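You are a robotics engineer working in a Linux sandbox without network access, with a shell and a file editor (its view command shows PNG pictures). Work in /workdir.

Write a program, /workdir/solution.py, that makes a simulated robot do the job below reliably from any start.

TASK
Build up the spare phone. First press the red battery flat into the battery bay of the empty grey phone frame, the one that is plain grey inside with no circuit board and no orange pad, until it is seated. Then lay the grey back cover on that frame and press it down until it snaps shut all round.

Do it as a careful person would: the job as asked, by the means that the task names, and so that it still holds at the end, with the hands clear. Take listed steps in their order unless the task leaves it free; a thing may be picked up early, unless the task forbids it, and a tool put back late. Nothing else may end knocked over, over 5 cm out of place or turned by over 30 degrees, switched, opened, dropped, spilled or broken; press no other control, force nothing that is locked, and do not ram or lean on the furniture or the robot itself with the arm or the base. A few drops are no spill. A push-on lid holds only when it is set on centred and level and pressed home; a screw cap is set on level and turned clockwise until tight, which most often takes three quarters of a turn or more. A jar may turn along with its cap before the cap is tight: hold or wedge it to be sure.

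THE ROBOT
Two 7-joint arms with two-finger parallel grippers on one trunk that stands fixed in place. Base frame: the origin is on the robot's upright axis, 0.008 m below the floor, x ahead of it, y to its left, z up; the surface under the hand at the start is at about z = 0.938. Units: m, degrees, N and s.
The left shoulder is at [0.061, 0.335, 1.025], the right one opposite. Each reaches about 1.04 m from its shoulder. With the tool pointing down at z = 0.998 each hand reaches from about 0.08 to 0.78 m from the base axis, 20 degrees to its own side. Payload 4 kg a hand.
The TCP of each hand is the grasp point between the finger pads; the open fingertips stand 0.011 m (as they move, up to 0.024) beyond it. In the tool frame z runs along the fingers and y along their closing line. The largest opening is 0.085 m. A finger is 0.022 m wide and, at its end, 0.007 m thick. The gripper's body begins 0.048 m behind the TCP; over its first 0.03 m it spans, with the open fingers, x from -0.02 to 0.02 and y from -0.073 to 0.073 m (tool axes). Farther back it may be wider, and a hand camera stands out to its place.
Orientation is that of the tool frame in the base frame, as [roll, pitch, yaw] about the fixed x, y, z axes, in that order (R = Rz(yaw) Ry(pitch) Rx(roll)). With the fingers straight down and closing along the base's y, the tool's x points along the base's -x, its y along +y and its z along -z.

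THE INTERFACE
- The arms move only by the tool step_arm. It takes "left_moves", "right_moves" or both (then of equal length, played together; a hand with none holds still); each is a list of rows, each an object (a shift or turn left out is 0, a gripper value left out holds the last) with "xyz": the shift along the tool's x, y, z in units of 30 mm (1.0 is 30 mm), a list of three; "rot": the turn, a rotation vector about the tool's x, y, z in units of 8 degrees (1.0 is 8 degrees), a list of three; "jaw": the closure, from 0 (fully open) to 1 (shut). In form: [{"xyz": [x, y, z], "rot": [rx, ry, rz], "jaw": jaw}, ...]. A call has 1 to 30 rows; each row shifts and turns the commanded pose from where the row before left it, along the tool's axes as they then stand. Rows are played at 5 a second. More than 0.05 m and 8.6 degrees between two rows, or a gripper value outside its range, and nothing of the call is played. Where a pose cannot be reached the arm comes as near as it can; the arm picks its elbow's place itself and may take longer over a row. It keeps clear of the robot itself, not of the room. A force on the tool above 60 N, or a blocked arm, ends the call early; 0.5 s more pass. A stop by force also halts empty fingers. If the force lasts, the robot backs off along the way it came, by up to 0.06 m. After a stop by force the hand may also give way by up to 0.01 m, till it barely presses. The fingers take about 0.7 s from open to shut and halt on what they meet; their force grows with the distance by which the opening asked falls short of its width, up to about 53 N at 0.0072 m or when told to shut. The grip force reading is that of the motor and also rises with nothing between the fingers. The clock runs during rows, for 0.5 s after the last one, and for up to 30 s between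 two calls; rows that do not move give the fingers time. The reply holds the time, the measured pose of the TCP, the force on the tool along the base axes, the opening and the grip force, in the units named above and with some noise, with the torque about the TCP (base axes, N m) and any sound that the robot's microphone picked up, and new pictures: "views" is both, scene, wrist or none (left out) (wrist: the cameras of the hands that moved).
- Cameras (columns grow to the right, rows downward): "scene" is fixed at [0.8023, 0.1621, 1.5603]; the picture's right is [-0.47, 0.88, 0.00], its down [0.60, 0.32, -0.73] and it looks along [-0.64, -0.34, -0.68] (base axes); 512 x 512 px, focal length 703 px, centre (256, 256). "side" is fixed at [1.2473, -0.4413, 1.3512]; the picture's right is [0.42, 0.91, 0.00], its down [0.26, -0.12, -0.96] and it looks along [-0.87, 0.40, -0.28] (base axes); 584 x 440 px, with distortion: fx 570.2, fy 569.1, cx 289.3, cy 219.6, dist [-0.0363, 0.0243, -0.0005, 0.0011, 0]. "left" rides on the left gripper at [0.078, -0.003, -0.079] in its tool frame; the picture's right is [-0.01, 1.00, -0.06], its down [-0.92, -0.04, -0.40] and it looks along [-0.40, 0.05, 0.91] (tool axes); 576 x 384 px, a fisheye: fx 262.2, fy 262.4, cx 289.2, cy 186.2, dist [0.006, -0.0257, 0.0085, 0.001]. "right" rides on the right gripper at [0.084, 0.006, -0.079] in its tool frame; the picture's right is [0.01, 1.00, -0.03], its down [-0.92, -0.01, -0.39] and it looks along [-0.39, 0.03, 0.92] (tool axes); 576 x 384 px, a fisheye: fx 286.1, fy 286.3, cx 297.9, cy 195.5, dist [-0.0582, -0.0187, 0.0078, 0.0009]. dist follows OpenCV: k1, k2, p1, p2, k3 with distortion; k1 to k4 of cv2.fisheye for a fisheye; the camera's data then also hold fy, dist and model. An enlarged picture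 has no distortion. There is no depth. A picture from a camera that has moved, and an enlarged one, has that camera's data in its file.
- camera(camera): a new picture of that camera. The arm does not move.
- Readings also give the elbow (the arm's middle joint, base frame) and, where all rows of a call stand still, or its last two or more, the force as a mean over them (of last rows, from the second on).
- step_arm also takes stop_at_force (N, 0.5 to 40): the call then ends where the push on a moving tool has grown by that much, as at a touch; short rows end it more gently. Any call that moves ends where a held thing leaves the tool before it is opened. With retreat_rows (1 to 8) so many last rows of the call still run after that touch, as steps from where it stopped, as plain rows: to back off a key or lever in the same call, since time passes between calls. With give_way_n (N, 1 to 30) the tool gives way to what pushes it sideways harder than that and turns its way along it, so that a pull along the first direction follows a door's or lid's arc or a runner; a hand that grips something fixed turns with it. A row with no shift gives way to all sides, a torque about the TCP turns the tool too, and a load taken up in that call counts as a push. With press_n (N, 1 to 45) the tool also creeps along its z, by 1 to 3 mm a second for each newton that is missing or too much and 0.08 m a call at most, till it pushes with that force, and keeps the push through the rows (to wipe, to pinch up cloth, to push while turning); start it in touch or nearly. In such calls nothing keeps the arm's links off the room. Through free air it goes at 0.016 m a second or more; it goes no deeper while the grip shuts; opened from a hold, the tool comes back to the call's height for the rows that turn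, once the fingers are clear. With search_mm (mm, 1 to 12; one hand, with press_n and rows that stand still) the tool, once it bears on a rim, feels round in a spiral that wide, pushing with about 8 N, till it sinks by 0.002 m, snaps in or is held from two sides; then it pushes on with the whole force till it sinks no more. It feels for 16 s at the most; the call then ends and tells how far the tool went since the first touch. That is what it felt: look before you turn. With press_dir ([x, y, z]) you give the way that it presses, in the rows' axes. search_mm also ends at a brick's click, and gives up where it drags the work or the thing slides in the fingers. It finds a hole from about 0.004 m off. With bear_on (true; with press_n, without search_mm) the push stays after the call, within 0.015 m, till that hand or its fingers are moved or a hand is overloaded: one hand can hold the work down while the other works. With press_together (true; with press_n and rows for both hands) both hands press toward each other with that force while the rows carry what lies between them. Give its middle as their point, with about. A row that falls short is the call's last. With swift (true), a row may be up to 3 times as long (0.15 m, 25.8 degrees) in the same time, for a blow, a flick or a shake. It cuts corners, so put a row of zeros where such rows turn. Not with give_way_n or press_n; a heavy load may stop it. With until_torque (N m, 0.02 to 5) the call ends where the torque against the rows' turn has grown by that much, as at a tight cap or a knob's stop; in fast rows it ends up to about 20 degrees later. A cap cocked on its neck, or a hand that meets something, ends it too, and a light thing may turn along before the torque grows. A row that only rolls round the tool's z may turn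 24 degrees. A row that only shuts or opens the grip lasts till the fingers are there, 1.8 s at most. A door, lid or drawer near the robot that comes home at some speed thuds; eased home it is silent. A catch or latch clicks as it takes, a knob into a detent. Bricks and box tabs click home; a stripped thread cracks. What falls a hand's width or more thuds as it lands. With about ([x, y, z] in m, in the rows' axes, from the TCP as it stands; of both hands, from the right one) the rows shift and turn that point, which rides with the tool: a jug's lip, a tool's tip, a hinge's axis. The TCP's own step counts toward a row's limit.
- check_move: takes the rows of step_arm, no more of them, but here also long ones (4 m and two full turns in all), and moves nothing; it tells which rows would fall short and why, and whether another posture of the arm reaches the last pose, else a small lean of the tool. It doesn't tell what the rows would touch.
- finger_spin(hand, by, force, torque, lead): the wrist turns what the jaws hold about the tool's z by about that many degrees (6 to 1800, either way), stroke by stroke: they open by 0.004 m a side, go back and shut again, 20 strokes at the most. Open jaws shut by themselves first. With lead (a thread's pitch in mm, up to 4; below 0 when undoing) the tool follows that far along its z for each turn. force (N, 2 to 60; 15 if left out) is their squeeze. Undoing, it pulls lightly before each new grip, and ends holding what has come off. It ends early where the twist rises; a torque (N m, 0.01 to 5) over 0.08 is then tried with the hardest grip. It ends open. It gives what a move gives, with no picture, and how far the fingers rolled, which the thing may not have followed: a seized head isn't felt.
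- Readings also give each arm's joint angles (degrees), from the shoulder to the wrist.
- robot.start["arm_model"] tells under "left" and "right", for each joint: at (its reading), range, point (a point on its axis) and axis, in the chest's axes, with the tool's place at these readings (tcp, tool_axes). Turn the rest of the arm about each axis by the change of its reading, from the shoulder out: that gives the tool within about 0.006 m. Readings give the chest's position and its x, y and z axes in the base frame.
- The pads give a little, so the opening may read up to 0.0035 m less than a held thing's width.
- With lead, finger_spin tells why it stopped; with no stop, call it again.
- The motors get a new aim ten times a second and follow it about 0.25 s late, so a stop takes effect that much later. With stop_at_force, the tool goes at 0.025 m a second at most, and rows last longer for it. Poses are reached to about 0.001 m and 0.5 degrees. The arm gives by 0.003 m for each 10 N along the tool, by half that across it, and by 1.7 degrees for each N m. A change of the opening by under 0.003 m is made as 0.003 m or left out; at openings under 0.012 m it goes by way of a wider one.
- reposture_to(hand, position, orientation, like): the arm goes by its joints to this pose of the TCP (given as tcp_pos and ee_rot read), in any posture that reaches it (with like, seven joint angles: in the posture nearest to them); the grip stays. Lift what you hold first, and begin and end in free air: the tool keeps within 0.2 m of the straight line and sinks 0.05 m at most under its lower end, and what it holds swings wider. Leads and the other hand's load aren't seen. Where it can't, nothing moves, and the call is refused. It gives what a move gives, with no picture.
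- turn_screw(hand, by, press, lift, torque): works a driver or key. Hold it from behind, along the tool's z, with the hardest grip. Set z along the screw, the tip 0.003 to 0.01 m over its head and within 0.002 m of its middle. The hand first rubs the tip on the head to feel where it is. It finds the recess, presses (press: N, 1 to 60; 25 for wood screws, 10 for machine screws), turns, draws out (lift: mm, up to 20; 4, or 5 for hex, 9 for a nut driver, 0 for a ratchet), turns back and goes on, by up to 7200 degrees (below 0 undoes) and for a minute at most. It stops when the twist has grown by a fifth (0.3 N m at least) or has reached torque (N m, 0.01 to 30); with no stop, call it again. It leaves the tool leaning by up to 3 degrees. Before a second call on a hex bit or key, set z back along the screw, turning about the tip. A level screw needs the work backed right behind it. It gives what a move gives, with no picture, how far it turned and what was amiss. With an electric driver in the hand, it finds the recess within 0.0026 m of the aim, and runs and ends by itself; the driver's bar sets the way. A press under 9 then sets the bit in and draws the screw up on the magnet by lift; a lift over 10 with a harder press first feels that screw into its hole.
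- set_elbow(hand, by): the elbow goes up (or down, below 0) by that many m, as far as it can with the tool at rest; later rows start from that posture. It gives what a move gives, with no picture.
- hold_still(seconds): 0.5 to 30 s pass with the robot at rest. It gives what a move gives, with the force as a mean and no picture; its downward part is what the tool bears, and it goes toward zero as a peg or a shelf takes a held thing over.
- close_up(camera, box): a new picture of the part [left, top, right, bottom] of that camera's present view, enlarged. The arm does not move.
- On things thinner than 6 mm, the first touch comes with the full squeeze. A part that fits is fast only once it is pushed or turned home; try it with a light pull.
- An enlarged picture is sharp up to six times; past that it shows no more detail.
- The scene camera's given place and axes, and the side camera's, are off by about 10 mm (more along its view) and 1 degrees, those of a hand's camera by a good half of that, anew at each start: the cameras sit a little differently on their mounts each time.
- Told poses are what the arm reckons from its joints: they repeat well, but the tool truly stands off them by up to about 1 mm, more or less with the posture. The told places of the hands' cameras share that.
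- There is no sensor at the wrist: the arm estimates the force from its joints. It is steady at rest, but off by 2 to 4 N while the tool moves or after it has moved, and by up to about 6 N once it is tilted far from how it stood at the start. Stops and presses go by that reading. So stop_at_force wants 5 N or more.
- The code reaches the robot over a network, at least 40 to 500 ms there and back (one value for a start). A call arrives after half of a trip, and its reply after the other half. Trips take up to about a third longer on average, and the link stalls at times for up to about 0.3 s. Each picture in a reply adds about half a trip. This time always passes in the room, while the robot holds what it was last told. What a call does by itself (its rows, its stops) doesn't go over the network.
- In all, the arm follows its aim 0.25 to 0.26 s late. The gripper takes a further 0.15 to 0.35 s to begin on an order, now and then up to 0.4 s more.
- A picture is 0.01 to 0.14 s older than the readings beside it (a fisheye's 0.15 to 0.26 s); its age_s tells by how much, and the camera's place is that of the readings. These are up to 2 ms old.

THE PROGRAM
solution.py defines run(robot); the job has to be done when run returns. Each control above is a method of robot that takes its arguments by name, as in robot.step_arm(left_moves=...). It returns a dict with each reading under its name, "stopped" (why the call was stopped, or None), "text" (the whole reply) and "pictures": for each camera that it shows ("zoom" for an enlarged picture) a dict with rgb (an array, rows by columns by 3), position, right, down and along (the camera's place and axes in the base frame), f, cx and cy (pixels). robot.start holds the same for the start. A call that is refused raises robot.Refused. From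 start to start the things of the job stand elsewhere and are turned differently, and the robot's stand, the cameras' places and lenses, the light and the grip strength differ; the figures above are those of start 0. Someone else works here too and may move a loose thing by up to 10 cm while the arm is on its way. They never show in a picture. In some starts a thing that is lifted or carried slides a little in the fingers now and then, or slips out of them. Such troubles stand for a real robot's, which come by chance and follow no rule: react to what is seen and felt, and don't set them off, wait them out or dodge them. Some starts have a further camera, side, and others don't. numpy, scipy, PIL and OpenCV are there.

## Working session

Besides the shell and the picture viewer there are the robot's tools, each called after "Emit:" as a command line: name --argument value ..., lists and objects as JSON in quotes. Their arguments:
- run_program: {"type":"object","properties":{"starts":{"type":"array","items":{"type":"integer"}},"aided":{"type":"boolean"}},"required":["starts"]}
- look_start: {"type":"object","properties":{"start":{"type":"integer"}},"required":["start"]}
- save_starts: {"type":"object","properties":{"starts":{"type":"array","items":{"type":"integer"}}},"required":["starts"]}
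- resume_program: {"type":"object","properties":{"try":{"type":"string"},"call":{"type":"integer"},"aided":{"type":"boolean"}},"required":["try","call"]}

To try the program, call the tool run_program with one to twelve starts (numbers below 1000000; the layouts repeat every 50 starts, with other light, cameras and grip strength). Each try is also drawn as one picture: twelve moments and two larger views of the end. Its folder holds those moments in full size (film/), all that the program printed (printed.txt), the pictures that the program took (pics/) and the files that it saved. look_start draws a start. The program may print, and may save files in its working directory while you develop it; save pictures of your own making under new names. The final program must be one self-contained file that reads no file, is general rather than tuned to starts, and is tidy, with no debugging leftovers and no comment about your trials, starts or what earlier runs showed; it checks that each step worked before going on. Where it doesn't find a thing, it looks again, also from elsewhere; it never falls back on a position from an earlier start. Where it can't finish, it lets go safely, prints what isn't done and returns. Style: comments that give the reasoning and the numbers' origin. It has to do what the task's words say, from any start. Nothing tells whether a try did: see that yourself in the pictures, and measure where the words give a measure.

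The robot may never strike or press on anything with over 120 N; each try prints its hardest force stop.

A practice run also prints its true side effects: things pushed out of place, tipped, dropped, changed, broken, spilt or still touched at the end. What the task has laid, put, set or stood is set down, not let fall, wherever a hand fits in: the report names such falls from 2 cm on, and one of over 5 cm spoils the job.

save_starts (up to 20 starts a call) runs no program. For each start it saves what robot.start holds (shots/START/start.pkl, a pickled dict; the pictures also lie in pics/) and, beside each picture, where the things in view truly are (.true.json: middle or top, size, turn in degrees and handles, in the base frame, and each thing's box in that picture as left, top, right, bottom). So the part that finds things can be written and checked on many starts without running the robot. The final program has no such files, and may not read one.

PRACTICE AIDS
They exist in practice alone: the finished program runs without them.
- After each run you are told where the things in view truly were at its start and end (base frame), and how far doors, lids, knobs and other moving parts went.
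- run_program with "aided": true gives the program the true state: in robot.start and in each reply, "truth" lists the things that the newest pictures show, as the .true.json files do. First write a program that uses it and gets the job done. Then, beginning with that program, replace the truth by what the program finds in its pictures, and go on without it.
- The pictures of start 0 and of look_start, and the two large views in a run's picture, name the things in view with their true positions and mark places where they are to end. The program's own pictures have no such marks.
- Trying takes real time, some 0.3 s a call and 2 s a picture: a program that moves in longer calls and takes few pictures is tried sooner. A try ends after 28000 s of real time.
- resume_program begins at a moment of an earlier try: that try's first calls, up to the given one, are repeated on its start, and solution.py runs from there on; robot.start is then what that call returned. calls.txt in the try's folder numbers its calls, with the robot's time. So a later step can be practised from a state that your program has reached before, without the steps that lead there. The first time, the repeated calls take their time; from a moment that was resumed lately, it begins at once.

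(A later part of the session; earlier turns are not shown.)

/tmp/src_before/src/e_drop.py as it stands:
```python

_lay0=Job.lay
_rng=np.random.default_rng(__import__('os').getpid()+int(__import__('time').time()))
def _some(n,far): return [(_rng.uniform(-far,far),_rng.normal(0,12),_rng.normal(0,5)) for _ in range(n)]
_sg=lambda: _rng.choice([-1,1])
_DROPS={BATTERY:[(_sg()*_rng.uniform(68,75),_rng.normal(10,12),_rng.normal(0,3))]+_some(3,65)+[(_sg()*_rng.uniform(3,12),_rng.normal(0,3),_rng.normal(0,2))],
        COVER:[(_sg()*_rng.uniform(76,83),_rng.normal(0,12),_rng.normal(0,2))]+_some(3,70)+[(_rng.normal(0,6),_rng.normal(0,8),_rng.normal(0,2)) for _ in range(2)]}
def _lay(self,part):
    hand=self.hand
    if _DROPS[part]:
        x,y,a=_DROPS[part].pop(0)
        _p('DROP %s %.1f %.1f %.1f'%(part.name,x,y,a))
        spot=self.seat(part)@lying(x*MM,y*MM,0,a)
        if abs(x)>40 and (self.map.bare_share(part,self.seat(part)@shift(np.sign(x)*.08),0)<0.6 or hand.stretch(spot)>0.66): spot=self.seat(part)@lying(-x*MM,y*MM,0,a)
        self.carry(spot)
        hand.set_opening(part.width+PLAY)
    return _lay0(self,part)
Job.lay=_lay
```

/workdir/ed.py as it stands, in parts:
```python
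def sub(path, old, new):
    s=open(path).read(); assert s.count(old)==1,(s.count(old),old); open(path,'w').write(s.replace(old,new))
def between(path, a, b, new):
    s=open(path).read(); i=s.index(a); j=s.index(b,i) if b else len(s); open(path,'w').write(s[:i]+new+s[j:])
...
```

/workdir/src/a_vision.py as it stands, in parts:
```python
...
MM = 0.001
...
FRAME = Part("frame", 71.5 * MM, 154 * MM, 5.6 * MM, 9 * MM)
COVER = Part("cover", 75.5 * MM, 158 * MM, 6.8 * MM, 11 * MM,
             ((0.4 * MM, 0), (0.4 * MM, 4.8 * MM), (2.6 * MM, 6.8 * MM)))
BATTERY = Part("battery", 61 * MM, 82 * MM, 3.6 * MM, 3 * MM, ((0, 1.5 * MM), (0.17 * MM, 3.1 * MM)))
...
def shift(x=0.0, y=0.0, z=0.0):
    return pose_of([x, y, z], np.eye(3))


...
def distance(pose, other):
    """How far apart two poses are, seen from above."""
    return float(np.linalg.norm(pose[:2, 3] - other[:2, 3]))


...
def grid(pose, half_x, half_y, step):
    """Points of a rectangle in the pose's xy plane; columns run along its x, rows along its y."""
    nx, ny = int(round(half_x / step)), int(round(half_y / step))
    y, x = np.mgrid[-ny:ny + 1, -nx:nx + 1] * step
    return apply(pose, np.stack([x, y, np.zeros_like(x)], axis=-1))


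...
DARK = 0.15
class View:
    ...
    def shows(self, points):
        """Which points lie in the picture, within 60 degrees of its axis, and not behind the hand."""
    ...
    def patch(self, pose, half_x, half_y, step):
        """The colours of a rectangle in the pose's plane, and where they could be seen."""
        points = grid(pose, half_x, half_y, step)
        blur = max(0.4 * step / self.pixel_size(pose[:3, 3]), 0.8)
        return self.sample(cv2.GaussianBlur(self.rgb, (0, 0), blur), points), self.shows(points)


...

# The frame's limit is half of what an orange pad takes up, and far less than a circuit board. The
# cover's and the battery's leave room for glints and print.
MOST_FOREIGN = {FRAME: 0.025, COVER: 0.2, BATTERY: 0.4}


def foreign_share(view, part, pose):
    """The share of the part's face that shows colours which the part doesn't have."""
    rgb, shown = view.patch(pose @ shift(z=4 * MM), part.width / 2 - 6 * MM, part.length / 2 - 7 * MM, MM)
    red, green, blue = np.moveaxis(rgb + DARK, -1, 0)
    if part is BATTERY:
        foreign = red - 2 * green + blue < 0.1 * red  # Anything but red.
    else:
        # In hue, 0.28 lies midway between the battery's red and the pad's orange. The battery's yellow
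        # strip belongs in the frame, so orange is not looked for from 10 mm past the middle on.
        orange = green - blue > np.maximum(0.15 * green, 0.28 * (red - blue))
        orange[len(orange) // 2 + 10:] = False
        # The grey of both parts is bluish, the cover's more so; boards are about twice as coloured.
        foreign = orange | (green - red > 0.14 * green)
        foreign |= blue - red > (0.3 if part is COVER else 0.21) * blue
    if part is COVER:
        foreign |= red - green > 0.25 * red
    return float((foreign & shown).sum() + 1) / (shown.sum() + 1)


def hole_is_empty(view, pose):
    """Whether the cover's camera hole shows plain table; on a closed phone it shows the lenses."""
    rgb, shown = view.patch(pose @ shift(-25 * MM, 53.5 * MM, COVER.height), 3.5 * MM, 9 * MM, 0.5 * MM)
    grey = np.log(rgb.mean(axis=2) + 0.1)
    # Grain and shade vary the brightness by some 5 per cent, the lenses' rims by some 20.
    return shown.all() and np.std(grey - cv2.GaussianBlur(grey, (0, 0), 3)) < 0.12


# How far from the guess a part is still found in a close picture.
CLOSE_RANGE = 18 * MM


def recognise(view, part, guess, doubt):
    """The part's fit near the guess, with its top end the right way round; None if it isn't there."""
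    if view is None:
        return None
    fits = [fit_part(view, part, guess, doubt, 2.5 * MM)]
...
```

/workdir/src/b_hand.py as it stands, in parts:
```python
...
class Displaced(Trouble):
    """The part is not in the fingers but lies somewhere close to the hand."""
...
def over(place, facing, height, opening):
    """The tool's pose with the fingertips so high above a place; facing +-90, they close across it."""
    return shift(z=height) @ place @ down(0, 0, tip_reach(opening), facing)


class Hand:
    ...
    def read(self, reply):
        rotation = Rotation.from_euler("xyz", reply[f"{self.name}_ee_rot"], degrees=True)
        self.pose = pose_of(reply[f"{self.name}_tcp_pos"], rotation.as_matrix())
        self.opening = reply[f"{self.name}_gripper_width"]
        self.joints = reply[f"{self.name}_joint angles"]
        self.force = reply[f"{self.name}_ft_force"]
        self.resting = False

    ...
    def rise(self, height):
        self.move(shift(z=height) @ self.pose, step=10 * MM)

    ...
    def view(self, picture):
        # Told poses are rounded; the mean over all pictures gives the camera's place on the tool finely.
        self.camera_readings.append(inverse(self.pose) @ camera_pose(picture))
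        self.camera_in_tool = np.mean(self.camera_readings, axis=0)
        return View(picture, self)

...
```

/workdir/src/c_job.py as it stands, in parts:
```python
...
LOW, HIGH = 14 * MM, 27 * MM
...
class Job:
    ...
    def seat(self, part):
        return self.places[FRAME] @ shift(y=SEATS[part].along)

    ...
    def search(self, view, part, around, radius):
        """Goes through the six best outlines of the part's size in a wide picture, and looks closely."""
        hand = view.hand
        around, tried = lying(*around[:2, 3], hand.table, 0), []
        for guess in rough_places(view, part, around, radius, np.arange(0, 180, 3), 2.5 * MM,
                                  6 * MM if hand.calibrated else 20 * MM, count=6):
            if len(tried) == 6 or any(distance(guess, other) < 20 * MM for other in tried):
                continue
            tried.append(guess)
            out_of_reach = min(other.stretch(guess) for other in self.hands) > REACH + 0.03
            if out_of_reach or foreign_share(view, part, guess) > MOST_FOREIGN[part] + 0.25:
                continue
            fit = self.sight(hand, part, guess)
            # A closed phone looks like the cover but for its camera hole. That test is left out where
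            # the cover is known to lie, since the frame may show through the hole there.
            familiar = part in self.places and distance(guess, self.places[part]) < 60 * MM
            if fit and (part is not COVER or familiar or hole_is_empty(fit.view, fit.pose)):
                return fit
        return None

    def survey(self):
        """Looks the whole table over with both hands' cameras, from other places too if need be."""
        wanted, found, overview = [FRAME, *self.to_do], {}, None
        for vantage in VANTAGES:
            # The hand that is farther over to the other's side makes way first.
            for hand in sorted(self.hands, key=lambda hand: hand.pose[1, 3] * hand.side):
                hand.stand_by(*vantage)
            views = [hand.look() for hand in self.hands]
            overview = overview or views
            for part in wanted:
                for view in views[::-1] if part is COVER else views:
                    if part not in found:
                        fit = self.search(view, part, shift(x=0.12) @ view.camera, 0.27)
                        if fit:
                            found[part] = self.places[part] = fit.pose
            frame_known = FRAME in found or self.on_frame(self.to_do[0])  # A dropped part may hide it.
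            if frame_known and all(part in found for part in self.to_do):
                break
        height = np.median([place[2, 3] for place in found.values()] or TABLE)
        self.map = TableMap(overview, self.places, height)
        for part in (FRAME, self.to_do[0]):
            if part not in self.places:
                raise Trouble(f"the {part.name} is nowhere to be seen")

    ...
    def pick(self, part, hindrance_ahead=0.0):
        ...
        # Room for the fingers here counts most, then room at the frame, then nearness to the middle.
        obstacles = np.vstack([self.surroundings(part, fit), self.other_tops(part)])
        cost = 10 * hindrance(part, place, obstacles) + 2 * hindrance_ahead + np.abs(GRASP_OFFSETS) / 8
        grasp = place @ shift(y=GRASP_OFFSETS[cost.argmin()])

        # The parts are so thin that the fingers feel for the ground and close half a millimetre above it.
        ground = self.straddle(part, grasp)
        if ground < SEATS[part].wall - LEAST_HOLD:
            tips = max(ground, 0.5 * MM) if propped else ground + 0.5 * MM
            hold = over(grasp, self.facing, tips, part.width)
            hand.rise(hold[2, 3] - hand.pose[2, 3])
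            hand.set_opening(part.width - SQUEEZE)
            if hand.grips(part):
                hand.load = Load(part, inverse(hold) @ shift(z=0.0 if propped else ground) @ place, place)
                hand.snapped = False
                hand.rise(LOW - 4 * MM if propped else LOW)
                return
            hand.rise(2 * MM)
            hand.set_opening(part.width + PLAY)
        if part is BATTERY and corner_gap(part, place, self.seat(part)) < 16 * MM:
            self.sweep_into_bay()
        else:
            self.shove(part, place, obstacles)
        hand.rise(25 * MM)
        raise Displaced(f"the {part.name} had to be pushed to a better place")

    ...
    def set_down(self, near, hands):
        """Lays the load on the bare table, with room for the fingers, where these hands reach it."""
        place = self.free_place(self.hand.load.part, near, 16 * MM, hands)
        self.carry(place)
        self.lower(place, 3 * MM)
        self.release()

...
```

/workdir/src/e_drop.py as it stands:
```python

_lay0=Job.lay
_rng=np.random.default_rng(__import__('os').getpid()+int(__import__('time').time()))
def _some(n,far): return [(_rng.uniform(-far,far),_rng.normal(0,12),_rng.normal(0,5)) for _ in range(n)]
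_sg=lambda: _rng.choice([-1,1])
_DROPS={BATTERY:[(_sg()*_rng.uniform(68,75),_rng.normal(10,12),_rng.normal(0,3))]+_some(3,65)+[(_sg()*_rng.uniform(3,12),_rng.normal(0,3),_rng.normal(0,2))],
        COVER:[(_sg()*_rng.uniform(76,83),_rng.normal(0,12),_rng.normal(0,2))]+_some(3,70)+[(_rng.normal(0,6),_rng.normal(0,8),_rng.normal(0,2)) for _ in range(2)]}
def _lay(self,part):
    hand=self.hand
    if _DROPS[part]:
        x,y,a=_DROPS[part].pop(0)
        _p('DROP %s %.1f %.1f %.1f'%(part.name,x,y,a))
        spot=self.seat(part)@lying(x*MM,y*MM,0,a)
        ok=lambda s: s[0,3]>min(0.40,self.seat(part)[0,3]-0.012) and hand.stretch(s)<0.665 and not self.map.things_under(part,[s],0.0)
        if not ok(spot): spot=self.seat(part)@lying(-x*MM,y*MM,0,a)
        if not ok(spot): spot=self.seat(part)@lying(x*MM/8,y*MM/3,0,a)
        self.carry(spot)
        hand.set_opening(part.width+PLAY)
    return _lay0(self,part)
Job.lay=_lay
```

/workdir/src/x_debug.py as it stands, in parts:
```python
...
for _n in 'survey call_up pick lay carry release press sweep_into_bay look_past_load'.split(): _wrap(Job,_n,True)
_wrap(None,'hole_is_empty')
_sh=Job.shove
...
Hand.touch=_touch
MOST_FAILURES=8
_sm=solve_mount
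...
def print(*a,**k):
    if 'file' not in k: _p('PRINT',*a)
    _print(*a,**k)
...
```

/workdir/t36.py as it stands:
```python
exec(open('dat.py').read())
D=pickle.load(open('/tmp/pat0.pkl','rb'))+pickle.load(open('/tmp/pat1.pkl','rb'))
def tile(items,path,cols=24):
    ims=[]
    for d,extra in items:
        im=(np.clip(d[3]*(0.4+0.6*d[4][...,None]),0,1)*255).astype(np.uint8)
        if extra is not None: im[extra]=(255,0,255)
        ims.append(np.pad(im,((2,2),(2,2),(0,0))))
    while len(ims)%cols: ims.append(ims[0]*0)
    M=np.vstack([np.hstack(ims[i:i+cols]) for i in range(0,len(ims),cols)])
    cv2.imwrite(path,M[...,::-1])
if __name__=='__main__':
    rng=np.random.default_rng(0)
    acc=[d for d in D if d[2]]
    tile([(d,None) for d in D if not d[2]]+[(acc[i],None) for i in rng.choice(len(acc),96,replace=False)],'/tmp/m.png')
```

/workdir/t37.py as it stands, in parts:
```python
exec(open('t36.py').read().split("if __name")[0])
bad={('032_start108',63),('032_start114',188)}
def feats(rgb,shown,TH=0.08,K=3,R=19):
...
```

```bash
cd /workdir && cat ed.py && cat > /tmp/e.py <<'E'
exec(open('ed.py').read())
between(V,"# The frame's limit is half","# How far from the guess a part",'''# The frame's limit is half of what an orange pad takes up, and far less than a circuit board. The
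# cover's and the battery's leave room for glints and print.
MOST_FOREIGN = {FRAME: 0.025, COVER: 0.2, BATTERY: 0.4}


def foreign_share(view, part, pose):
    """The share of the part's face that shows colours or print which the part doesn't have."""
    rgb, shown = view.patch(pose @ shift(z=4 * MM), part.width / 2 - 6 * MM, part.length / 2 - 7 * MM, MM)
    red, green, blue = np.moveaxis(rgb + DARK, -1, 0)
    is_red = (red - 2 * green + blue > 0.1 * red) & (red > blue)
    # In hue, 0.28 lies midway between the battery's red and the pad's orange.
    is_orange = green - blue > np.maximum(0.15 * green, 0.28 * (red - blue))
    # The grey of frame and cover is bluish, the cover's more so; boards are about twice as coloured.
    is_board = (green - red > 0.14 * green) | (blue - red > (0.3 if part is COVER else 0.21) * blue)
    if part is BATTERY:
        foreign = ~is_red
    elif part is COVER:
        foreign = is_board | is_orange | (red - green > 0.25 * red)
    else:
        # Glare can bleach a board and an old battery, but not their thin, pale strokes of print nor the
        # yellow strip. In the spare frame there are such only on the red battery, so within 9 mm of red.
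        is_print = cv2.morphologyEx(np.log(green), cv2.MORPH_TOPHAT, np.ones((3, 3))) > 0.12
        foreign = is_board | (is_orange | is_print) & (ndimage.uniform_filter(1.0 * is_red, 19) < 0.1)
    return float((foreign & shown).sum() + 1) / (shown.sum() + 1)


def is_unmistakable(view, part, pose):
    """Whether the picture shows the very spot that tells the part from its closest likeness."""
    if part is FRAME:  # A pad would lie in its middle.
        return view.shows(grid(pose, 15 * MM, 25 * MM, 5 * MM)).mean() > 0.7
    if part is COVER:
        # Through its camera hole one sees plain table, where a closed phone has lenses. Grain and shade
        # vary the brightness by some 5 per cent, the lenses' rims by some 20.
        rgb, shown = view.patch(pose @ shift(-25 * MM, 53.5 * MM, part.height), 3.5 * MM, 9 * MM, 0.5 * MM)
        grey = np.log(rgb.mean(axis=2) + 0.1)
        return shown.all() and np.std(grey - cv2.GaussianBlur(grey, (0, 0), 3)) < 0.12
    return True


''')
between(J,"            # A closed phone looks like the cover but","        return None\n\n    def survey",'''            # Where the part is known to lie, less proof will do: it may lie on or under another there.
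            familiar = part in self.places and distance(guess, self.places[part]) < 60 * MM
            if fit and (familiar or is_unmistakable(fit.view, part, fit.pose)):
                return fit
''')
sub(J,'''                break
        height = np.median(''','''                break
        if not frame_known and FRAME in self.places and self.to_do[0] is COVER:
            self.places[FRAME] = self.places[COVER]  # It has been dragged along and lies under the cover.
        height = np.median(''')
sub(J,'''            tips = max(ground, 0.5 * MM) if propped else ground + 0.5 * MM
            hold = over(grasp, self.facing, tips, part.width)
''','''            foot = min(ground, 0.0) if propped else ground
            hold = over(grasp, self.facing, max(ground, foot + 0.5 * MM), part.width)
''')
sub(J,'''shift(z=0.0 if propped else ground) @ place, place)
                hand.snapped = False
                hand.rise(LOW - 4 * MM if propped else LOW)
                return
''','''shift(z=foot) @ place, place)
                hand.snapped = False
                hand.rise(LOW - 4 * MM if propped else LOW)
                if propped and foot < -1 * MM:  # Fingers that reach below it would keep it out of its seat.
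                    self.set_down(place, [hand])
                    raise Displaced(f"the {part.name} was laid down to be gripped anew")
                return
''')
E
python3 /tmp/e.py; sed -i "s/_wrap(None,'hole_is_empty')/_wrap(None,'is_unmistakable')/" src/x_debug.py; sed -n '/def search/,/def look_for/p' src/c_job.py
```

```text
def sub(path, old, new):
    s=open(path).read(); assert s.count(old)==1,(s.count(old),old); open(path,'w').write(s.replace(old,new))
def between(path, a, b, new):
    s=open(path).read(); i=s.index(a); j=s.index(b,i) if b else len(s); open(path,'w').write(s[:i]+new+s[j:])
V='src/a_vision.py'; J='src/c_job.py'; H='src/b_hand.py'; D='src/x_debug.py'
    def search(self, view, part, around, radius):
        """Goes through the six best outlines of the part's size in a wide picture, and looks closely."""
        hand = view.hand
        around, tried = lying(*around[:2, 3], hand.table, 0), []
        for guess in rough_places(view, part, around, radius, np.arange(0, 180, 3), 2.5 * MM,
                                  6 * MM if hand.calibrated else 20 * MM, count=6):
            if len(tried) == 6 or any(distance(guess, other) < 20 * MM for other in tried):
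                continue
            tried.append(guess)
            out_of_reach = min(other.stretch(guess) for other in self.hands) > REACH + 0.03
            if out_of_reach or foreign_share(view, part, guess) > MOST_FOREIGN[part] + 0.25:
                continue
            fit = self.sight(hand, part, guess)
            # Where the part is known to lie, less proof will do: it may lie on or under another there.
            familiar = part in self.places and distance(guess, self.places[part]) < 60 * MM
            if fit and (familiar or is_unmistakable(fit.view, part, fit.pose)):
                return fit
        return None

    def survey(self):
        """Looks the whole table over with both hands' cameras, from other places too if need be."""
        wanted, found, overview = [FRAME, *self.to_do], {}, None
        for vantage in VANTAGES:
            # The hand that is farther over to the other's side makes way first.
            for hand in sorted(self.hands, key=lambda hand: hand.pose[1, 3] * hand.side):
                hand.stand_by(*vantage)
            views = [hand.look() for hand in self.hands]
            overview = overview or views
            for part in wanted:
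                for view in views[::-1] if part is COVER else views:
                    if part not in found:
                        fit = self.search(view, part, shift(x=0.12) @ view.camera, 0.27)
                        if fit:
                            found[part] = self.places[part] = fit.pose
            frame_known = FRAME in found or self.on_frame(self.to_do[0])  # A dropped part may hide it.
            if frame_known and all(part in found for part in self.to_do):
                break
        if not frame_known and FRAME in self.places and self.to_do[0] is COVER:
            self.places[FRAME] = self.places[COVER]  # It has been dragged along and lies under the cover.
        height = np.median([place[2, 3] for place in found.values()] or TABLE)
        self.map = TableMap(overview, self.places, height)
        for part in (FRAME, self.to_do[0]):
            if part not in self.places:
                raise Trouble(f"the {part.name} is nowhere to be seen")

    def look_for(self, part):
```

```bash
cd /workdir && python3 - <<'E'
exec(open('ed.py').read())
sub(J,"if not frame_known and FRAME in self.places and self.to_do[0] is COVER:","if not frame_known and FRAME in self.places and self.to_do == [COVER] and COVER in found:")
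E
cat > t38.py <<'E'
exec(open('t36.py').read().split("if __name")[0])
bad={('032_start108',63),('032_start114',188)}
class FV:
    def __init__(s,d): s.d=d
    def patch(s,*a): return s.d[3],s.d[4]
A=np.array([foreign_share(FV(d),FRAME,np.eye(4)) for d in D]); lab=np.array([d[2] and d[:2] not in bad for d in D])
np.set_printoptions(precision=3)
print(np.sort(A[lab])[-10:],np.sort(A[~lab])[:12])
M=np.array([d[4][45:96,15:46].mean() for d in D]); far=np.array([d[5]>0.0004 for d in D])
print(far[lab].sum(),np.sort(M[lab&far])[:12],np.sort(M[lab&~far])[:30])
E
python3 t38.py; cat t33.py
```

```text
[0.008 0.008 0.008 0.009 0.009 0.01  0.01  0.01  0.01  0.013] [0.054 0.064 0.067 0.068 0.144 0.161 0.164 0.169 0.169 0.172 0.177 0.18 ]
409 [0.53  0.783 0.816 0.819 0.825 0.84  0.846 0.859 0.865 0.865 0.867 0.87 ] [0.292 0.489 0.548 0.683 0.786 0.81  0.813 0.816 0.817 0.818 0.82  0.822 0.825 0.825 0.827 0.827 0.827 0.827 0.829 0.83  0.832 0.832 0.832 0.832 0.835 0.837 0.84  0.843
 0.846 0.855]
exec(open('lg.py').read().split("if __name")[0])
import os
from multiprocessing import Pool
def one(n):
    out=[]
    for i,e in enumerate(rlog(n)):
        f=recognise(e['view'],e['P'],e['guess'],e['doubts'][0]); p=f and f.pose
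        out.append(np.inf if (p is None)!=(e['pose'] is None) else 0 if p is None else np.abs(p-e['pose']).max())
    return n,len(out),max(out)
if __name__=='__main__':
    for l in Pool(2).map(one,[r for r in sorted(os.listdir('runs')) if r>='030']): print(l)
```

```bash
cd /workdir && sed -i 's/^MOST_FAILURES=8/MOST_FAILURES=12/' src/x_debug.py && python3 - <<'E'
s=open('src/e_drop.py').read()
i=s.index('_DROPS={'); j=s.index('def _lay(')
s2=s[:i]+'''_DROPS={BATTERY:_some(2,40)+[(_rng.normal(0,5),_rng.normal(0,15),_rng.normal(0,8))],
        COVER:_some(1,50)+[(_rng.normal(0,7),_rng.normal(0,12),_rng.normal(0,3)) for _ in range(5)]}
'''+s[j:]
open('src/e_drop2.py','w').write(s2)
E
sh build.sh src/e_drop2.py src/x_debug.py; cat sm.py; cat tr.sh
```

```text
import sys,glob,re
for d in sorted(sum([glob.glob(f'runs/{a}*') for a in sys.argv[1:]],[])):
    out=[]
    for l in open(d+'/dbg.txt'):
        w=l.split()
        if len(w)<2: continue
        if w[1]=='lower': out.append('L'+w[-1][:-1])
        elif w[1]=='feel': out.append('f'+w[-1][:-1])
        elif w[1]=='>' and w[2] in('pick','shove','sweep_into_bay','survey'): out.append('['+w[2][:5]+(' '+w[3][:3] if len(w)>3 else '')+']')
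        elif w[1]=='mount': out.append('cal'+w[-1][:-1])
        elif w[1]=='PRINT' and 'Looking' in l: out.append('<'+' '.join(w[5:8])+'>')
        elif w[1].startswith('#'):
            if re.match(r'\d+$',w[3]): out.append('P'+w[3])
            out+=['*'+h.upper() for h in re.findall(r"heard: ([a-z ,]+)",l)]
    print(d[5:],' '.join(out))
# usage: tr.sh run from to
grep -v -E "aim err|> (carry|call_up|release|lay|look_past)|not recognised" runs/$1/dbg.txt | grep -v -E "^ *[0-9.]+ +#.*\[\]$" | awk -v a=${2:-0} -v b=${3:-99999} '$1>=a && $1<=b' | sed -E 's/sight +(left|right) ([a-z]+) \[[^]]*\]/see \1 \2/' | cut -c1-170
```

Emit:
run_program --starts '[108,114,101,104,106,107]'

```text
start 108: the program ran to its end; ended at 682 s after 453 calls; force stops 0; side effects: none; picture: runs/033_start108/film.png
truly, at the start (base frame, m): spare phone frame middle [0.553, -0.054, 0.934], turned -26.0 degrees; red phone battery middle [0.486, 0.086, 0.933], turned 77.0 degrees; grey back cover middle [0.477, -0.244, 0.934], turned -168.0 degrees; scrap shield can middle [0.638, 0.082, 0.939], turned -145.0 degrees; scrap shield can middle [0.646, 0.099, 0.939], turned 95.0 degrees; steel scrap dish middle [0.647, 0.088, 0.94], turned 95.0 degrees; scrap shield can middle [0.657, 0.084, 0.939], turned -25.0 degrees; corroded green board middle [0.692, 0.197, 0.932], turned 162.0 degrees; battery bracket middle [0.647, -0.143, 0.938], turned to 0.0 degrees (shut 0.0, open 95.0); cleaner start button middle [0.773, 0.152, 1.004], slid to -0.0 (shut 0.0, open 0.003); black phone under repair middle [0.667, -0.154, 0.934], turned 123.0 degrees; phone power key middle [0.605, -0.41, 0.934], slid to -0.0 (shut 0.0, open 0.001); green phone battery middle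 [0.684, -0.143, 0.935], turned 123.0 degrees; hot plate dial middle [0.764, -0.02, 0.989], turned to 0.0 degrees (shut 0.0, open 90.0); black back cover middle [0.643, -0.392, 0.935], turned 178.0 degrees; customer phone middle [0.643, -0.392, 0.934], turned 178.0 degrees
truly, at the end (base frame, m): spare phone frame middle [0.553, -0.059, 0.934], turned -24.0 degrees; alcohol dispenser dish middle [0.617, -0.561, 1.016], slid to -0.0 (shut 0.0, open 0.005); alcohol dispenser middle [0.617, -0.561, 0.97], turned 112.0 degrees; black back cover middle [0.643, -0.392, 0.935], turned 178.0 degrees; customer phone middle [0.643, -0.392, 0.934], turned 178.0 degrees; blue opening pick middle [0.776, -0.498, 0.941], turned 103.0 degrees; phone middle frame middle [0.768, -0.402, 0.943], turned 176.0 degrees; small green antenna board middle [0.786, -0.335, 0.945], turned 176.0 degrees
truly, parts that move: battery bracket turns from 0 (shut) to 95 (open) degrees: 0 at the start, 0 to 0 on the way, 0 at the end; cleaner start button slides from 0 (shut) to 3 (open) mm: -0 at the start, -0 to -0 on the way, -0 at the end; phone power key slides from 0 (shut) to 1 (open) mm: -0 at the start, -0 to -0 on the way, -0 at the end; hot plate dial turns from 0 (shut) to 90 (open) degrees: 0 at the start, 0 to 0 on the way, 0 at the end; bracket screw turns from 0 (shut) to 720 (open) degrees: 0 at the start, 0 to 0 on the way, 0 at the end; cleaner lid turns from 0 (shut) to 100 (open) degrees: -0 at the start, -0 to -0 on the way, -0 at the end; alcohol dispenser dish slides from 0 (shut) to 5 (open) mm: -0 at the start, -0 to -0 on the way, -0 at the end
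Looking again: the battery slipped out of the fingers.
Looking again: the battery slipped out of the fingers.
Looking again: the battery was laid down to be gripped anew.
Looking again: the battery slipped out of the fingers.
The battery is pressed home, with a snap; its top is 5.4 to 5.4 mm above the table.
Looking again: the cover slipped out of the fingers.
Looking again: the cover slipped out of the fingers.
Looking again: the cover was laid down to be gripped anew.
Looking again: the cover slipped out of the fingers.
Looking again: the cover was laid down to be gripped anew.
Looking again: the cover slipped out of the fingers.
Looking again: the cover slipped out of the fingers.
Looking again: the cover was laid down to be gripped anew.
Looking again: the cover slipped out of the fingers.
Looking again: the cover was laid down to be gripped anew.
The cover is pressed home, with a snap; its top is 7.5 to 7.6 mm above the table.

start 114: the program ran to its end; ended at 785 s after 494 calls; force stops 0; side effects: none; picture: runs/033_start114/film.png
truly, at the start (base frame, m): spare phone frame middle [0.349, -0.016, 0.939], turned -161.0 degrees; grey back cover middle [0.444, -0.216, 0.94], turned 168.0 degrees; red phone battery middle [0.414, 0.113, 0.938], turned 75.0 degrees; battery bracket middle [0.615, -0.129, 0.943], turned to 0.0 degrees (shut 0.0, open 95.0); black phone under repair middle [0.634, -0.116, 0.94], turned -175.0 degrees; green phone battery middle [0.632, -0.096, 0.94], turned -175.0 degrees; black back cover middle [0.633, -0.352, 0.94], turned 171.0 degrees; scrap shield can middle [0.572, 0.09, 0.944], turned 170.0 degrees; steel scrap dish middle [0.583, 0.088, 0.946], turned 50.0 degrees; scrap shield can middle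 [0.59, 0.097, 0.944], turned 50.0 degrees; scrap shield can middle [0.587, 0.078, 0.944], turned -70.0 degrees; alcohol dispenser dish middle [0.628, -0.492, 1.022], slid to -0.0 (shut 0.0, open 0.005); corroded green board middle [0.603, 0.247, 0.937], turned 166.0 degrees; alcohol dispenser middle [0.628, -0.492, 0.975], turned 90.0 degrees; cleaner start button middle [0.69, 0.209, 1.009], slid to -0.0 (shut 0.0, open 0.003); hot plate dial middle [0.704, 0.037, 0.994], turned to 0.0 degrees (shut 0.0, open 90.0)
truly, at the end (base frame, m): spare phone frame middle [0.413, -0.035, 0.939], turned -161.0 degrees; alcohol dispenser dish middle [0.628, -0.492, 1.022], slid to -0.0 (shut 0.0, open 0.005); alcohol dispenser middle [0.628, -0.492, 0.975], turned 90.0 degrees; black back cover middle [0.633, -0.352, 0.94], turned 171.0 degrees; customer phone middle [0.633, -0.352, 0.939], turned 171.0 degrees; corroded green board middle [0.603, 0.247, 0.937], turned 166.0 degrees; soldering iron lead middle [0.639, 0.679, 0.94]; cleaner start button middle [0.69, 0.209, 1.009], slid to -0.0 (shut 0.0, open 0.003); blue opening pick middle [0.779, -0.435, 0.946], turned 111.0 degrees; phone middle frame middle [0.758, -0.341, 0.948], turned -176.0 degrees; battery charger middle [0.808, 0.545, 0.946], turned -89.0 degrees; cleaner lid middle [0.802, 0.25, 1.032], turned to -0.0 degrees (shut 0.0, open 100.0)
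truly, parts that move: battery bracket turns from 0 (shut) to 95 (open) degrees: 0 at the start, 0 to 0 on the way, 0 at the end; alcohol dispenser dish slides from 0 (shut) to 5 (open) mm: -0 at the start, -0 to -0 on the way, -0 at the end; cleaner start button slides from 0 (shut) to 3 (open) mm: -0 at the start, -0 to -0 on the way, -0 at the end; hot plate dial turns from 0 (shut) to 90 (open) degrees: 0 at the start, 0 to 0 on the way, 0 at the end; cleaner lid turns from 0 (shut) to 100 (open) degrees: -0 at the start, -0 to -0 on the way, -0 at the end; curing lamp button slides from 0 (shut) to 3 (open) mm: -0 at the start, -0 to -0 on the way, -0 at the end
Looking again: the battery slipped out of the fingers.
Looking again: the battery slipped out of the fingers.
Looking again: the battery was laid down to be gripped anew.
Looking again: the battery slipped out of the fingers.
Looking again: the battery slipped out of the fingers.
The battery is pressed home, with a snap; its top is 5.5 to 5.7 mm above the table.
Looking again: the cover slipped out of the fingers.
Looking again: the cover slipped out of the fingers.
Looking again: the cover was laid down to be gripped anew.
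Looking again: the cover slipped out of the fingers.
Looking again: the cover slipped out of the fingers.
Looking again: the cover slipped out of the fingers.
Looking again: the cover was laid down to be gripped anew.
Looking again: the cover slipped out of the fingers.
Looking again: the cover was laid down to be gripped anew.
Looking again: the cover slipped out of the fingers.
Looking again: the cover was laid down to be gripped anew.
The cover is pressed home, with a snap; its top is 7.3 to 7.5 mm above the table.

start 101: the program ran to its end; ended at 1394 s after 1203 calls; force stops 0; side effects: none; picture: runs/033_start101/film.png
truly, at the start (base frame, m): spare phone frame middle [0.445, 0.022, 0.926], turned 81.0 degrees; red phone battery middle [0.489, 0.141, 0.925], turned 107.0 degrees; grey back cover middle [0.514, -0.159, 0.927], turned -169.0 degrees; scrap shield can middle [0.633, 0.108, 0.932], turned -169.0 degrees; scrap shield can middle [0.647, 0.121, 0.932], turned 71.0 degrees; steel scrap dish middle [0.644, 0.111, 0.933], turned 71.0 degrees; scrap shield can middle [0.651, 0.102, 0.932], turned -49.0 degrees; corroded green board middle [0.668, 0.294, 0.925], turned 179.0 degrees; cleaner start button middle [0.759, 0.244, 0.997], slid to -0.0 (shut 0.0, open 0.003); battery bracket middle [0.693, -0.111, 0.93], turned to 0.0 degrees (shut 0.0, open 95.0); green phone battery middle [0.686, -0.075, 0.927], turned -137.0 degrees; hot plate dial middle [0.772, 0.072, 0.981], turned to 0.0 degrees (shut 0.0, open 90.0); black phone under repair middle [0.7, -0.089, 0.927], turned -137.0 degrees
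truly, at the end (base frame, m): spare phone frame middle [0.448, 0.019, 0.926], turned 81.0 degrees; alcohol dispenser middle [0.722, -0.487, 0.962], turned 91.0 degrees; black back cover middle [0.699, -0.331, 0.927], turned 173.0 degrees; customer phone middle [0.699, -0.331, 0.926], turned 173.0 degrees
truly, parts that move: cleaner start button slides from 0 (shut) to 3 (open) mm: -0 at the start, -0 to -0 on the way, -0 at the end; battery bracket turns from 0 (shut) to 95 (open) degrees: 0 at the start, 0 to 0 on the way, 0 at the end; hot plate dial turns from 0 (shut) to 90 (open) degrees: 0 at the start, 0 to 0 on the way, 0 at the end; phone power key slides from 0 (shut) to 1 (open) mm: -0 at the start, -0 to -0 on the way, -0 at the end; alcohol dispenser dish slides from 0 (shut) to 5 (open) mm: -0 at the start, -0 to -0 on the way, -0 at the end; cleaner lid turns from 0 (shut) to 100 (open) degrees: -0 at the start, -0 to -0 on the way, -0 at the end; bracket screw turns from 0 (shut) to 720 (open) degrees: 0 at the start, 0 to 0 on the way, 0 at the end; curing lamp button slides from 0 (shut) to 3 (open) mm: -0 at the start, -0 to -0 on the way, -0 at the end
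Looking again: the battery slipped out of the fingers.
Looking again: the battery was laid down to be gripped anew.
Looking again: the battery slipped out of the fingers.
Looking again: the battery slipped out of the fingers.
The battery is pressed home, with a snap; its top is 5.4 to 5.6 mm above the table.
Looking again: the cover slipped out of the fingers.
Looking again: the cover slipped out of the fingers.
Looking again: the cover was laid down to be gripped anew.
Looking again: the cover slipped out of the fingers.
Looking again: the cover slipped out of the fingers.
Looking again: the cover slipped out of the fingers.
Looking again: the cover was laid down to be gripped anew.
Looking again: the cover slipped out of the fingers.
Looking again: the cover is no longer where it was.
Looking again: the cover is no longer where it was.
Looking again: the cover is no longer where it was.
Looking again: the cover is no longer where it was.
Looking again: the cover is no longer where it was.
Looking again: the cover is no longer where it was.
Looking again: the cover is no longer where it was.
Looking again: the cover is no longer where it was.
Looking again: the cover is no longer where it was.
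Looking again: the cover is no longer where it was.
Not done: the cover is not pressed home.

start 104: the program ran to its end; ended at 786 s after 515 calls; force stops 0; side effects: none; picture: runs/033_start104/film.png
truly, at the start (base frame, m): spare phone frame middle [0.404, -0.061, 0.924], turned 167.0 degrees; red phone battery middle [0.483, 0.094, 0.923], turned 80.0 degrees; grey back cover middle [0.488, -0.242, 0.925], turned -166.0 degrees; scrap shield can middle [0.634, 0.099, 0.929], turned -127.0 degrees; scrap shield can middle [0.636, 0.118, 0.929], turned 113.0 degrees; steel scrap dish middle [0.64, 0.108, 0.931], turned 113.0 degrees; scrap shield can middle [0.651, 0.106, 0.929], turned -7.0 degrees; corroded green board middle [0.668, 0.203, 0.922], turned 172.0 degrees; battery bracket middle [0.654, -0.181, 0.928], turned to 0.0 degrees (shut 0.0, open 95.0); green phone battery middle [0.652, -0.144, 0.925], turned -144.0 degrees; cleaner start button middle [0.747, 0.168, 0.994], slid to -0.0 (shut 0.0, open 0.003); black phone under repair middle [0.664, -0.161, 0.925], turned -144.0 degrees
truly, at the end (base frame, m): spare phone frame middle [0.465, -0.07, 0.924], turned 166.0 degrees; alcohol dispenser dish middle [0.612, -0.539, 1.007], slid to -0.0 (shut 0.0, open 0.005); alcohol dispenser middle [0.612, -0.539, 0.96], turned 113.0 degrees; black back cover middle [0.656, -0.391, 0.925], turned -172.0 degrees; customer phone middle [0.656, -0.391, 0.924], turned -172.0 degrees; phone middle frame middle [0.788, -0.384, 0.933], turned -179.0 degrees; bracket screw middle [0.663, -0.194, 0.929], turned to 0.0 degrees (shut 0.0, open 720.0); blue opening pick middle [0.804, -0.479, 0.931], turned 108.0 degrees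; corroded green board middle [0.668, 0.203, 0.922], turned 172.0 degrees; battery bracket middle [0.654, -0.181, 0.928], turned to 0.0 degrees (shut 0.0, open 95.0)
truly, parts that move: battery bracket turns from 0 (shut) to 95 (open) degrees: 0 at the start, 0 to 0 on the way, 0 at the end; cleaner start button slides from 0 (shut) to 3 (open) mm: -0 at the start, -0 to -0 on the way, -0 at the end; hot plate dial turns from 0 (shut) to 90 (open) degrees: 0 at the start, 0 to 0 on the way, 0 at the end; alcohol dispenser dish slides from 0 (shut) to 5 (open) mm: -0 at the start, -0 to -0 on the way, -0 at the end; bracket screw turns from 0 (shut) to 720 (open) degrees: 0 at the start, 0 to 0 on the way, 0 at the end; cleaner lid turns from 0 (shut) to 100 (open) degrees: -0 at the start, -0 to -0 on the way, -0 at the end
Looking again: the battery slipped out of the fingers.
Looking again: the battery slipped out of the fingers.
Looking again: the battery slipped out of the fingers.
Looking again: the battery slipped out of the fingers.
The battery is pressed home, with a snap; its top is 5.7 to 5.7 mm above the table.
Looking again: the cover slipped out of the fingers.
Looking again: the cover slipped out of the fingers.
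Looking again: the cover slipped out of the fingers.
Looking again: the cover was laid down to be gripped anew.
Looking again: the cover slipped out of the fingers.
Looking again: the cover was laid down to be gripped anew.
Looking again: the cover slipped out of the fingers.
Looking again: the cover was laid down to be gripped anew.
Looking again: the cover slipped out of the fingers.
Looking again: the cover was laid down to be gripped anew.
Looking again: the cover slipped out of the fingers.
Looking again: the cover was laid down to be gripped anew.
The cover is pressed home, with a snap; its top is 7.5 to 7.7 mm above the table.

start 106: the program ran to its end; ended at 530 s after 321 calls; force stops 0; side effects: none; picture: runs/033_start106/film.png
truly, at the start (base frame, m): spare phone frame middle [0.527, -0.063, 0.928], turned -96.0 degrees; grey back cover middle [0.522, -0.213, 0.929], turned 168.0 degrees; red phone battery middle [0.521, 0.106, 0.927], turned 99.0 degrees; battery bracket middle [0.676, -0.119, 0.932], turned to 0.0 degrees (shut 0.0, open 95.0); black phone under repair middle [0.698, -0.125, 0.929], turned 136.0 degrees; green phone battery middle [0.712, -0.11, 0.929], turned 136.0 degrees; black back cover middle [0.686, -0.378, 0.929], turned 162.0 degrees; customer phone middle [0.686, -0.378, 0.928], turned 162.0 degrees; scrap shield can middle [0.679, 0.071, 0.934], turned -155.0 degrees; scrap shield can middle [0.69, 0.087, 0.934], turned 85.0 degrees; steel scrap dish middle [0.689, 0.076, 0.935], turned 85.0 degrees; alcohol dispenser dish middle [0.642, -0.538, 1.011], slid to -0.0 (shut 0.0, open 0.005)
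truly, at the end (base frame, m): spare phone frame middle [0.53, -0.062, 0.928], turned -96.0 degrees; alcohol dispenser dish middle [0.642, -0.538, 1.011], slid to -0.0 (shut 0.0, open 0.005); alcohol dispenser middle [0.642, -0.538, 0.964], turned 94.0 degrees; black back cover middle [0.686, -0.378, 0.929], turned 162.0 degrees; customer phone middle [0.686, -0.378, 0.928], turned 162.0 degrees; grey back cover middle [0.521, -0.216, 0.929], turned 169.0 degrees
truly, parts that move: battery bracket turns from 0 (shut) to 95 (open) degrees: 0 at the start, 0 to 0 on the way, 0 at the end; alcohol dispenser dish slides from 0 (shut) to 5 (open) mm: -0 at the start, -0 to -0 on the way, -0 at the end; cleaner start button slides from 0 (shut) to 3 (open) mm: -0 at the start, -0 to -0 on the way, -0 at the end; hot plate dial turns from 0 (shut) to 90 (open) degrees: 0 at the start, 0 to 0 on the way, 0 at the end
Looking again: the battery slipped out of the fingers.
Looking again: the battery slipped out of the fingers.
Looking again: the battery had to be pushed to a better place.
Looking again: the left hand did not get there (out of reach).
Looking again: the left hand did not get there (out of reach).
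Looking again: the left hand did not get there (out of reach).
Looking again: the left hand did not get there (out of reach).
Looking again: the left hand did not get there (out of reach).
Looking again: the left hand did not get there (out of reach).
Looking again: the left hand did not get there (out of reach).
Looking again: the left hand did not get there (out of reach).
Looking again: the left hand did not get there (out of reach).
Looking again: the left hand did not get there (out of reach).
Looking again: the left hand did not get there (out of reach).
Not done: the battery is not pressed home.
Not done: the cover is not pressed home.

start 107: the program ran to its end; ended at 745 s after 484 calls; force stops 0; side effects: none; picture: runs/033_start107/film.png
truly, at the start (base frame, m): spare phone frame middle [0.408, -0.032, 0.935], turned -54.0 degrees; red phone battery middle [0.448, 0.095, 0.934], turned 93.0 degrees; scrap shield can middle [0.602, 0.101, 0.941], turned 127.0 degrees; scrap shield can middle [0.604, 0.082, 0.941], turned -113.0 degrees; steel scrap dish middle [0.608, 0.092, 0.942], turned 127.0 degrees; scrap shield can middle [0.619, 0.094, 0.941], turned 7.0 degrees; corroded green board middle [0.642, 0.226, 0.934], turned 172.0 degrees; grey back cover middle [0.482, -0.228, 0.936], turned -171.0 degrees; cleaner start button middle [0.727, 0.195, 1.006], slid to -0.0 (shut 0.0, open 0.003); hot plate dial middle [0.737, 0.023, 0.99], turned to 0.0 degrees (shut 0.0, open 90.0); battery bracket middle [0.633, -0.126, 0.939], turned to 0.0 degrees (shut 0.0, open 95.0); green phone battery middle [0.669, -0.118, 0.936], turned 136.0 degrees; black phone under repair middle [0.656, -0.132, 0.936], turned 136.0 degrees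; ultrasonic cleaner middle [0.815, 0.234, 0.979], turned -91.0 degrees; cleaner lid middle [0.84, 0.233, 1.028], turned to -0.0 degrees (shut 0.0, open 100.0); screen hot plate middle [0.84, 0.058, 0.965], turned -91.0 degrees
truly, at the end (base frame, m): spare phone frame middle [0.408, -0.033, 0.935], turned -54.0 degrees; alcohol dispenser dish middle [0.637, -0.512, 1.018], slid to -0.0 (shut 0.0, open 0.005); alcohol dispenser middle [0.637, -0.512, 0.971], turned 97.0 degrees; black back cover middle [0.658, -0.374, 0.936], turned -171.0 degrees; customer phone middle [0.658, -0.374, 0.935], turned -171.0 degrees; soldering iron lead middle [0.686, 0.666, 0.937]; corroded green board middle [0.642, 0.226, 0.934], turned 172.0 degrees; blue opening pick middle [0.802, -0.45, 0.942], turned 109.0 degrees; cleaner start button middle [0.727, 0.195, 1.006], slid to -0.0 (shut 0.0, open 0.003); phone middle frame middle [0.783, -0.356, 0.945], turned -178.0 degrees; curing lamp button middle [0.829, 0.355, 1.002], slid to -0.0 (shut 0.0, open 0.003)
truly, parts that move: cleaner start button slides from 0 (shut) to 3 (open) mm: -0 at the start, -0 to -0 on the way, -0 at the end; hot plate dial turns from 0 (shut) to 90 (open) degrees: 0 at the start, 0 to 0 on the way, 0 at the end; battery bracket turns from 0 (shut) to 95 (open) degrees: 0 at the start, 0 to 0 on the way, 0 at the end; cleaner lid turns from 0 (shut) to 100 (open) degrees: -0 at the start, -0 to -0 on the way, -0 at the end; bracket screw turns from 0 (shut) to 720 (open) degrees: 0 at the start, 0 to 0 on the way, 0 at the end; alcohol dispenser dish slides from 0 (shut) to 5 (open) mm: -0 at the start, -0 to -0 on the way, -0 at the end; curing lamp button slides from 0 (shut) to 3 (open)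 mm: -0 at the start, -0 to -0 on the way, -0 at the end
Looking again: the battery slipped out of the fingers.
Looking again: the battery slipped out of the fingers.
Looking again: the battery was laid down to be gripped anew.
Looking again: the battery slipped out of the fingers.
The battery is pressed home, with a snap; its top is 5.6 to 5.9 mm above the table.
Looking again: the cover slipped out of the fingers.
Looking again: the cover slipped out of the fingers.
Looking again: the cover was laid down to be gripped anew.
Looking again: the cover slipped out of the fingers.
Looking again: the cover was laid down to be gripped anew.
Looking again: the cover slipped out of the fingers.
Looking again: the cover was laid down to be gripped anew.
Looking again: the cover slipped out of the fingers.
Looking again: the cover slipped out of the fingers.
Looking again: the cover was laid down to be gripped anew.
The cover is pressed home, with a snap; its top is 7.4 to 7.7 mm above the table.
```

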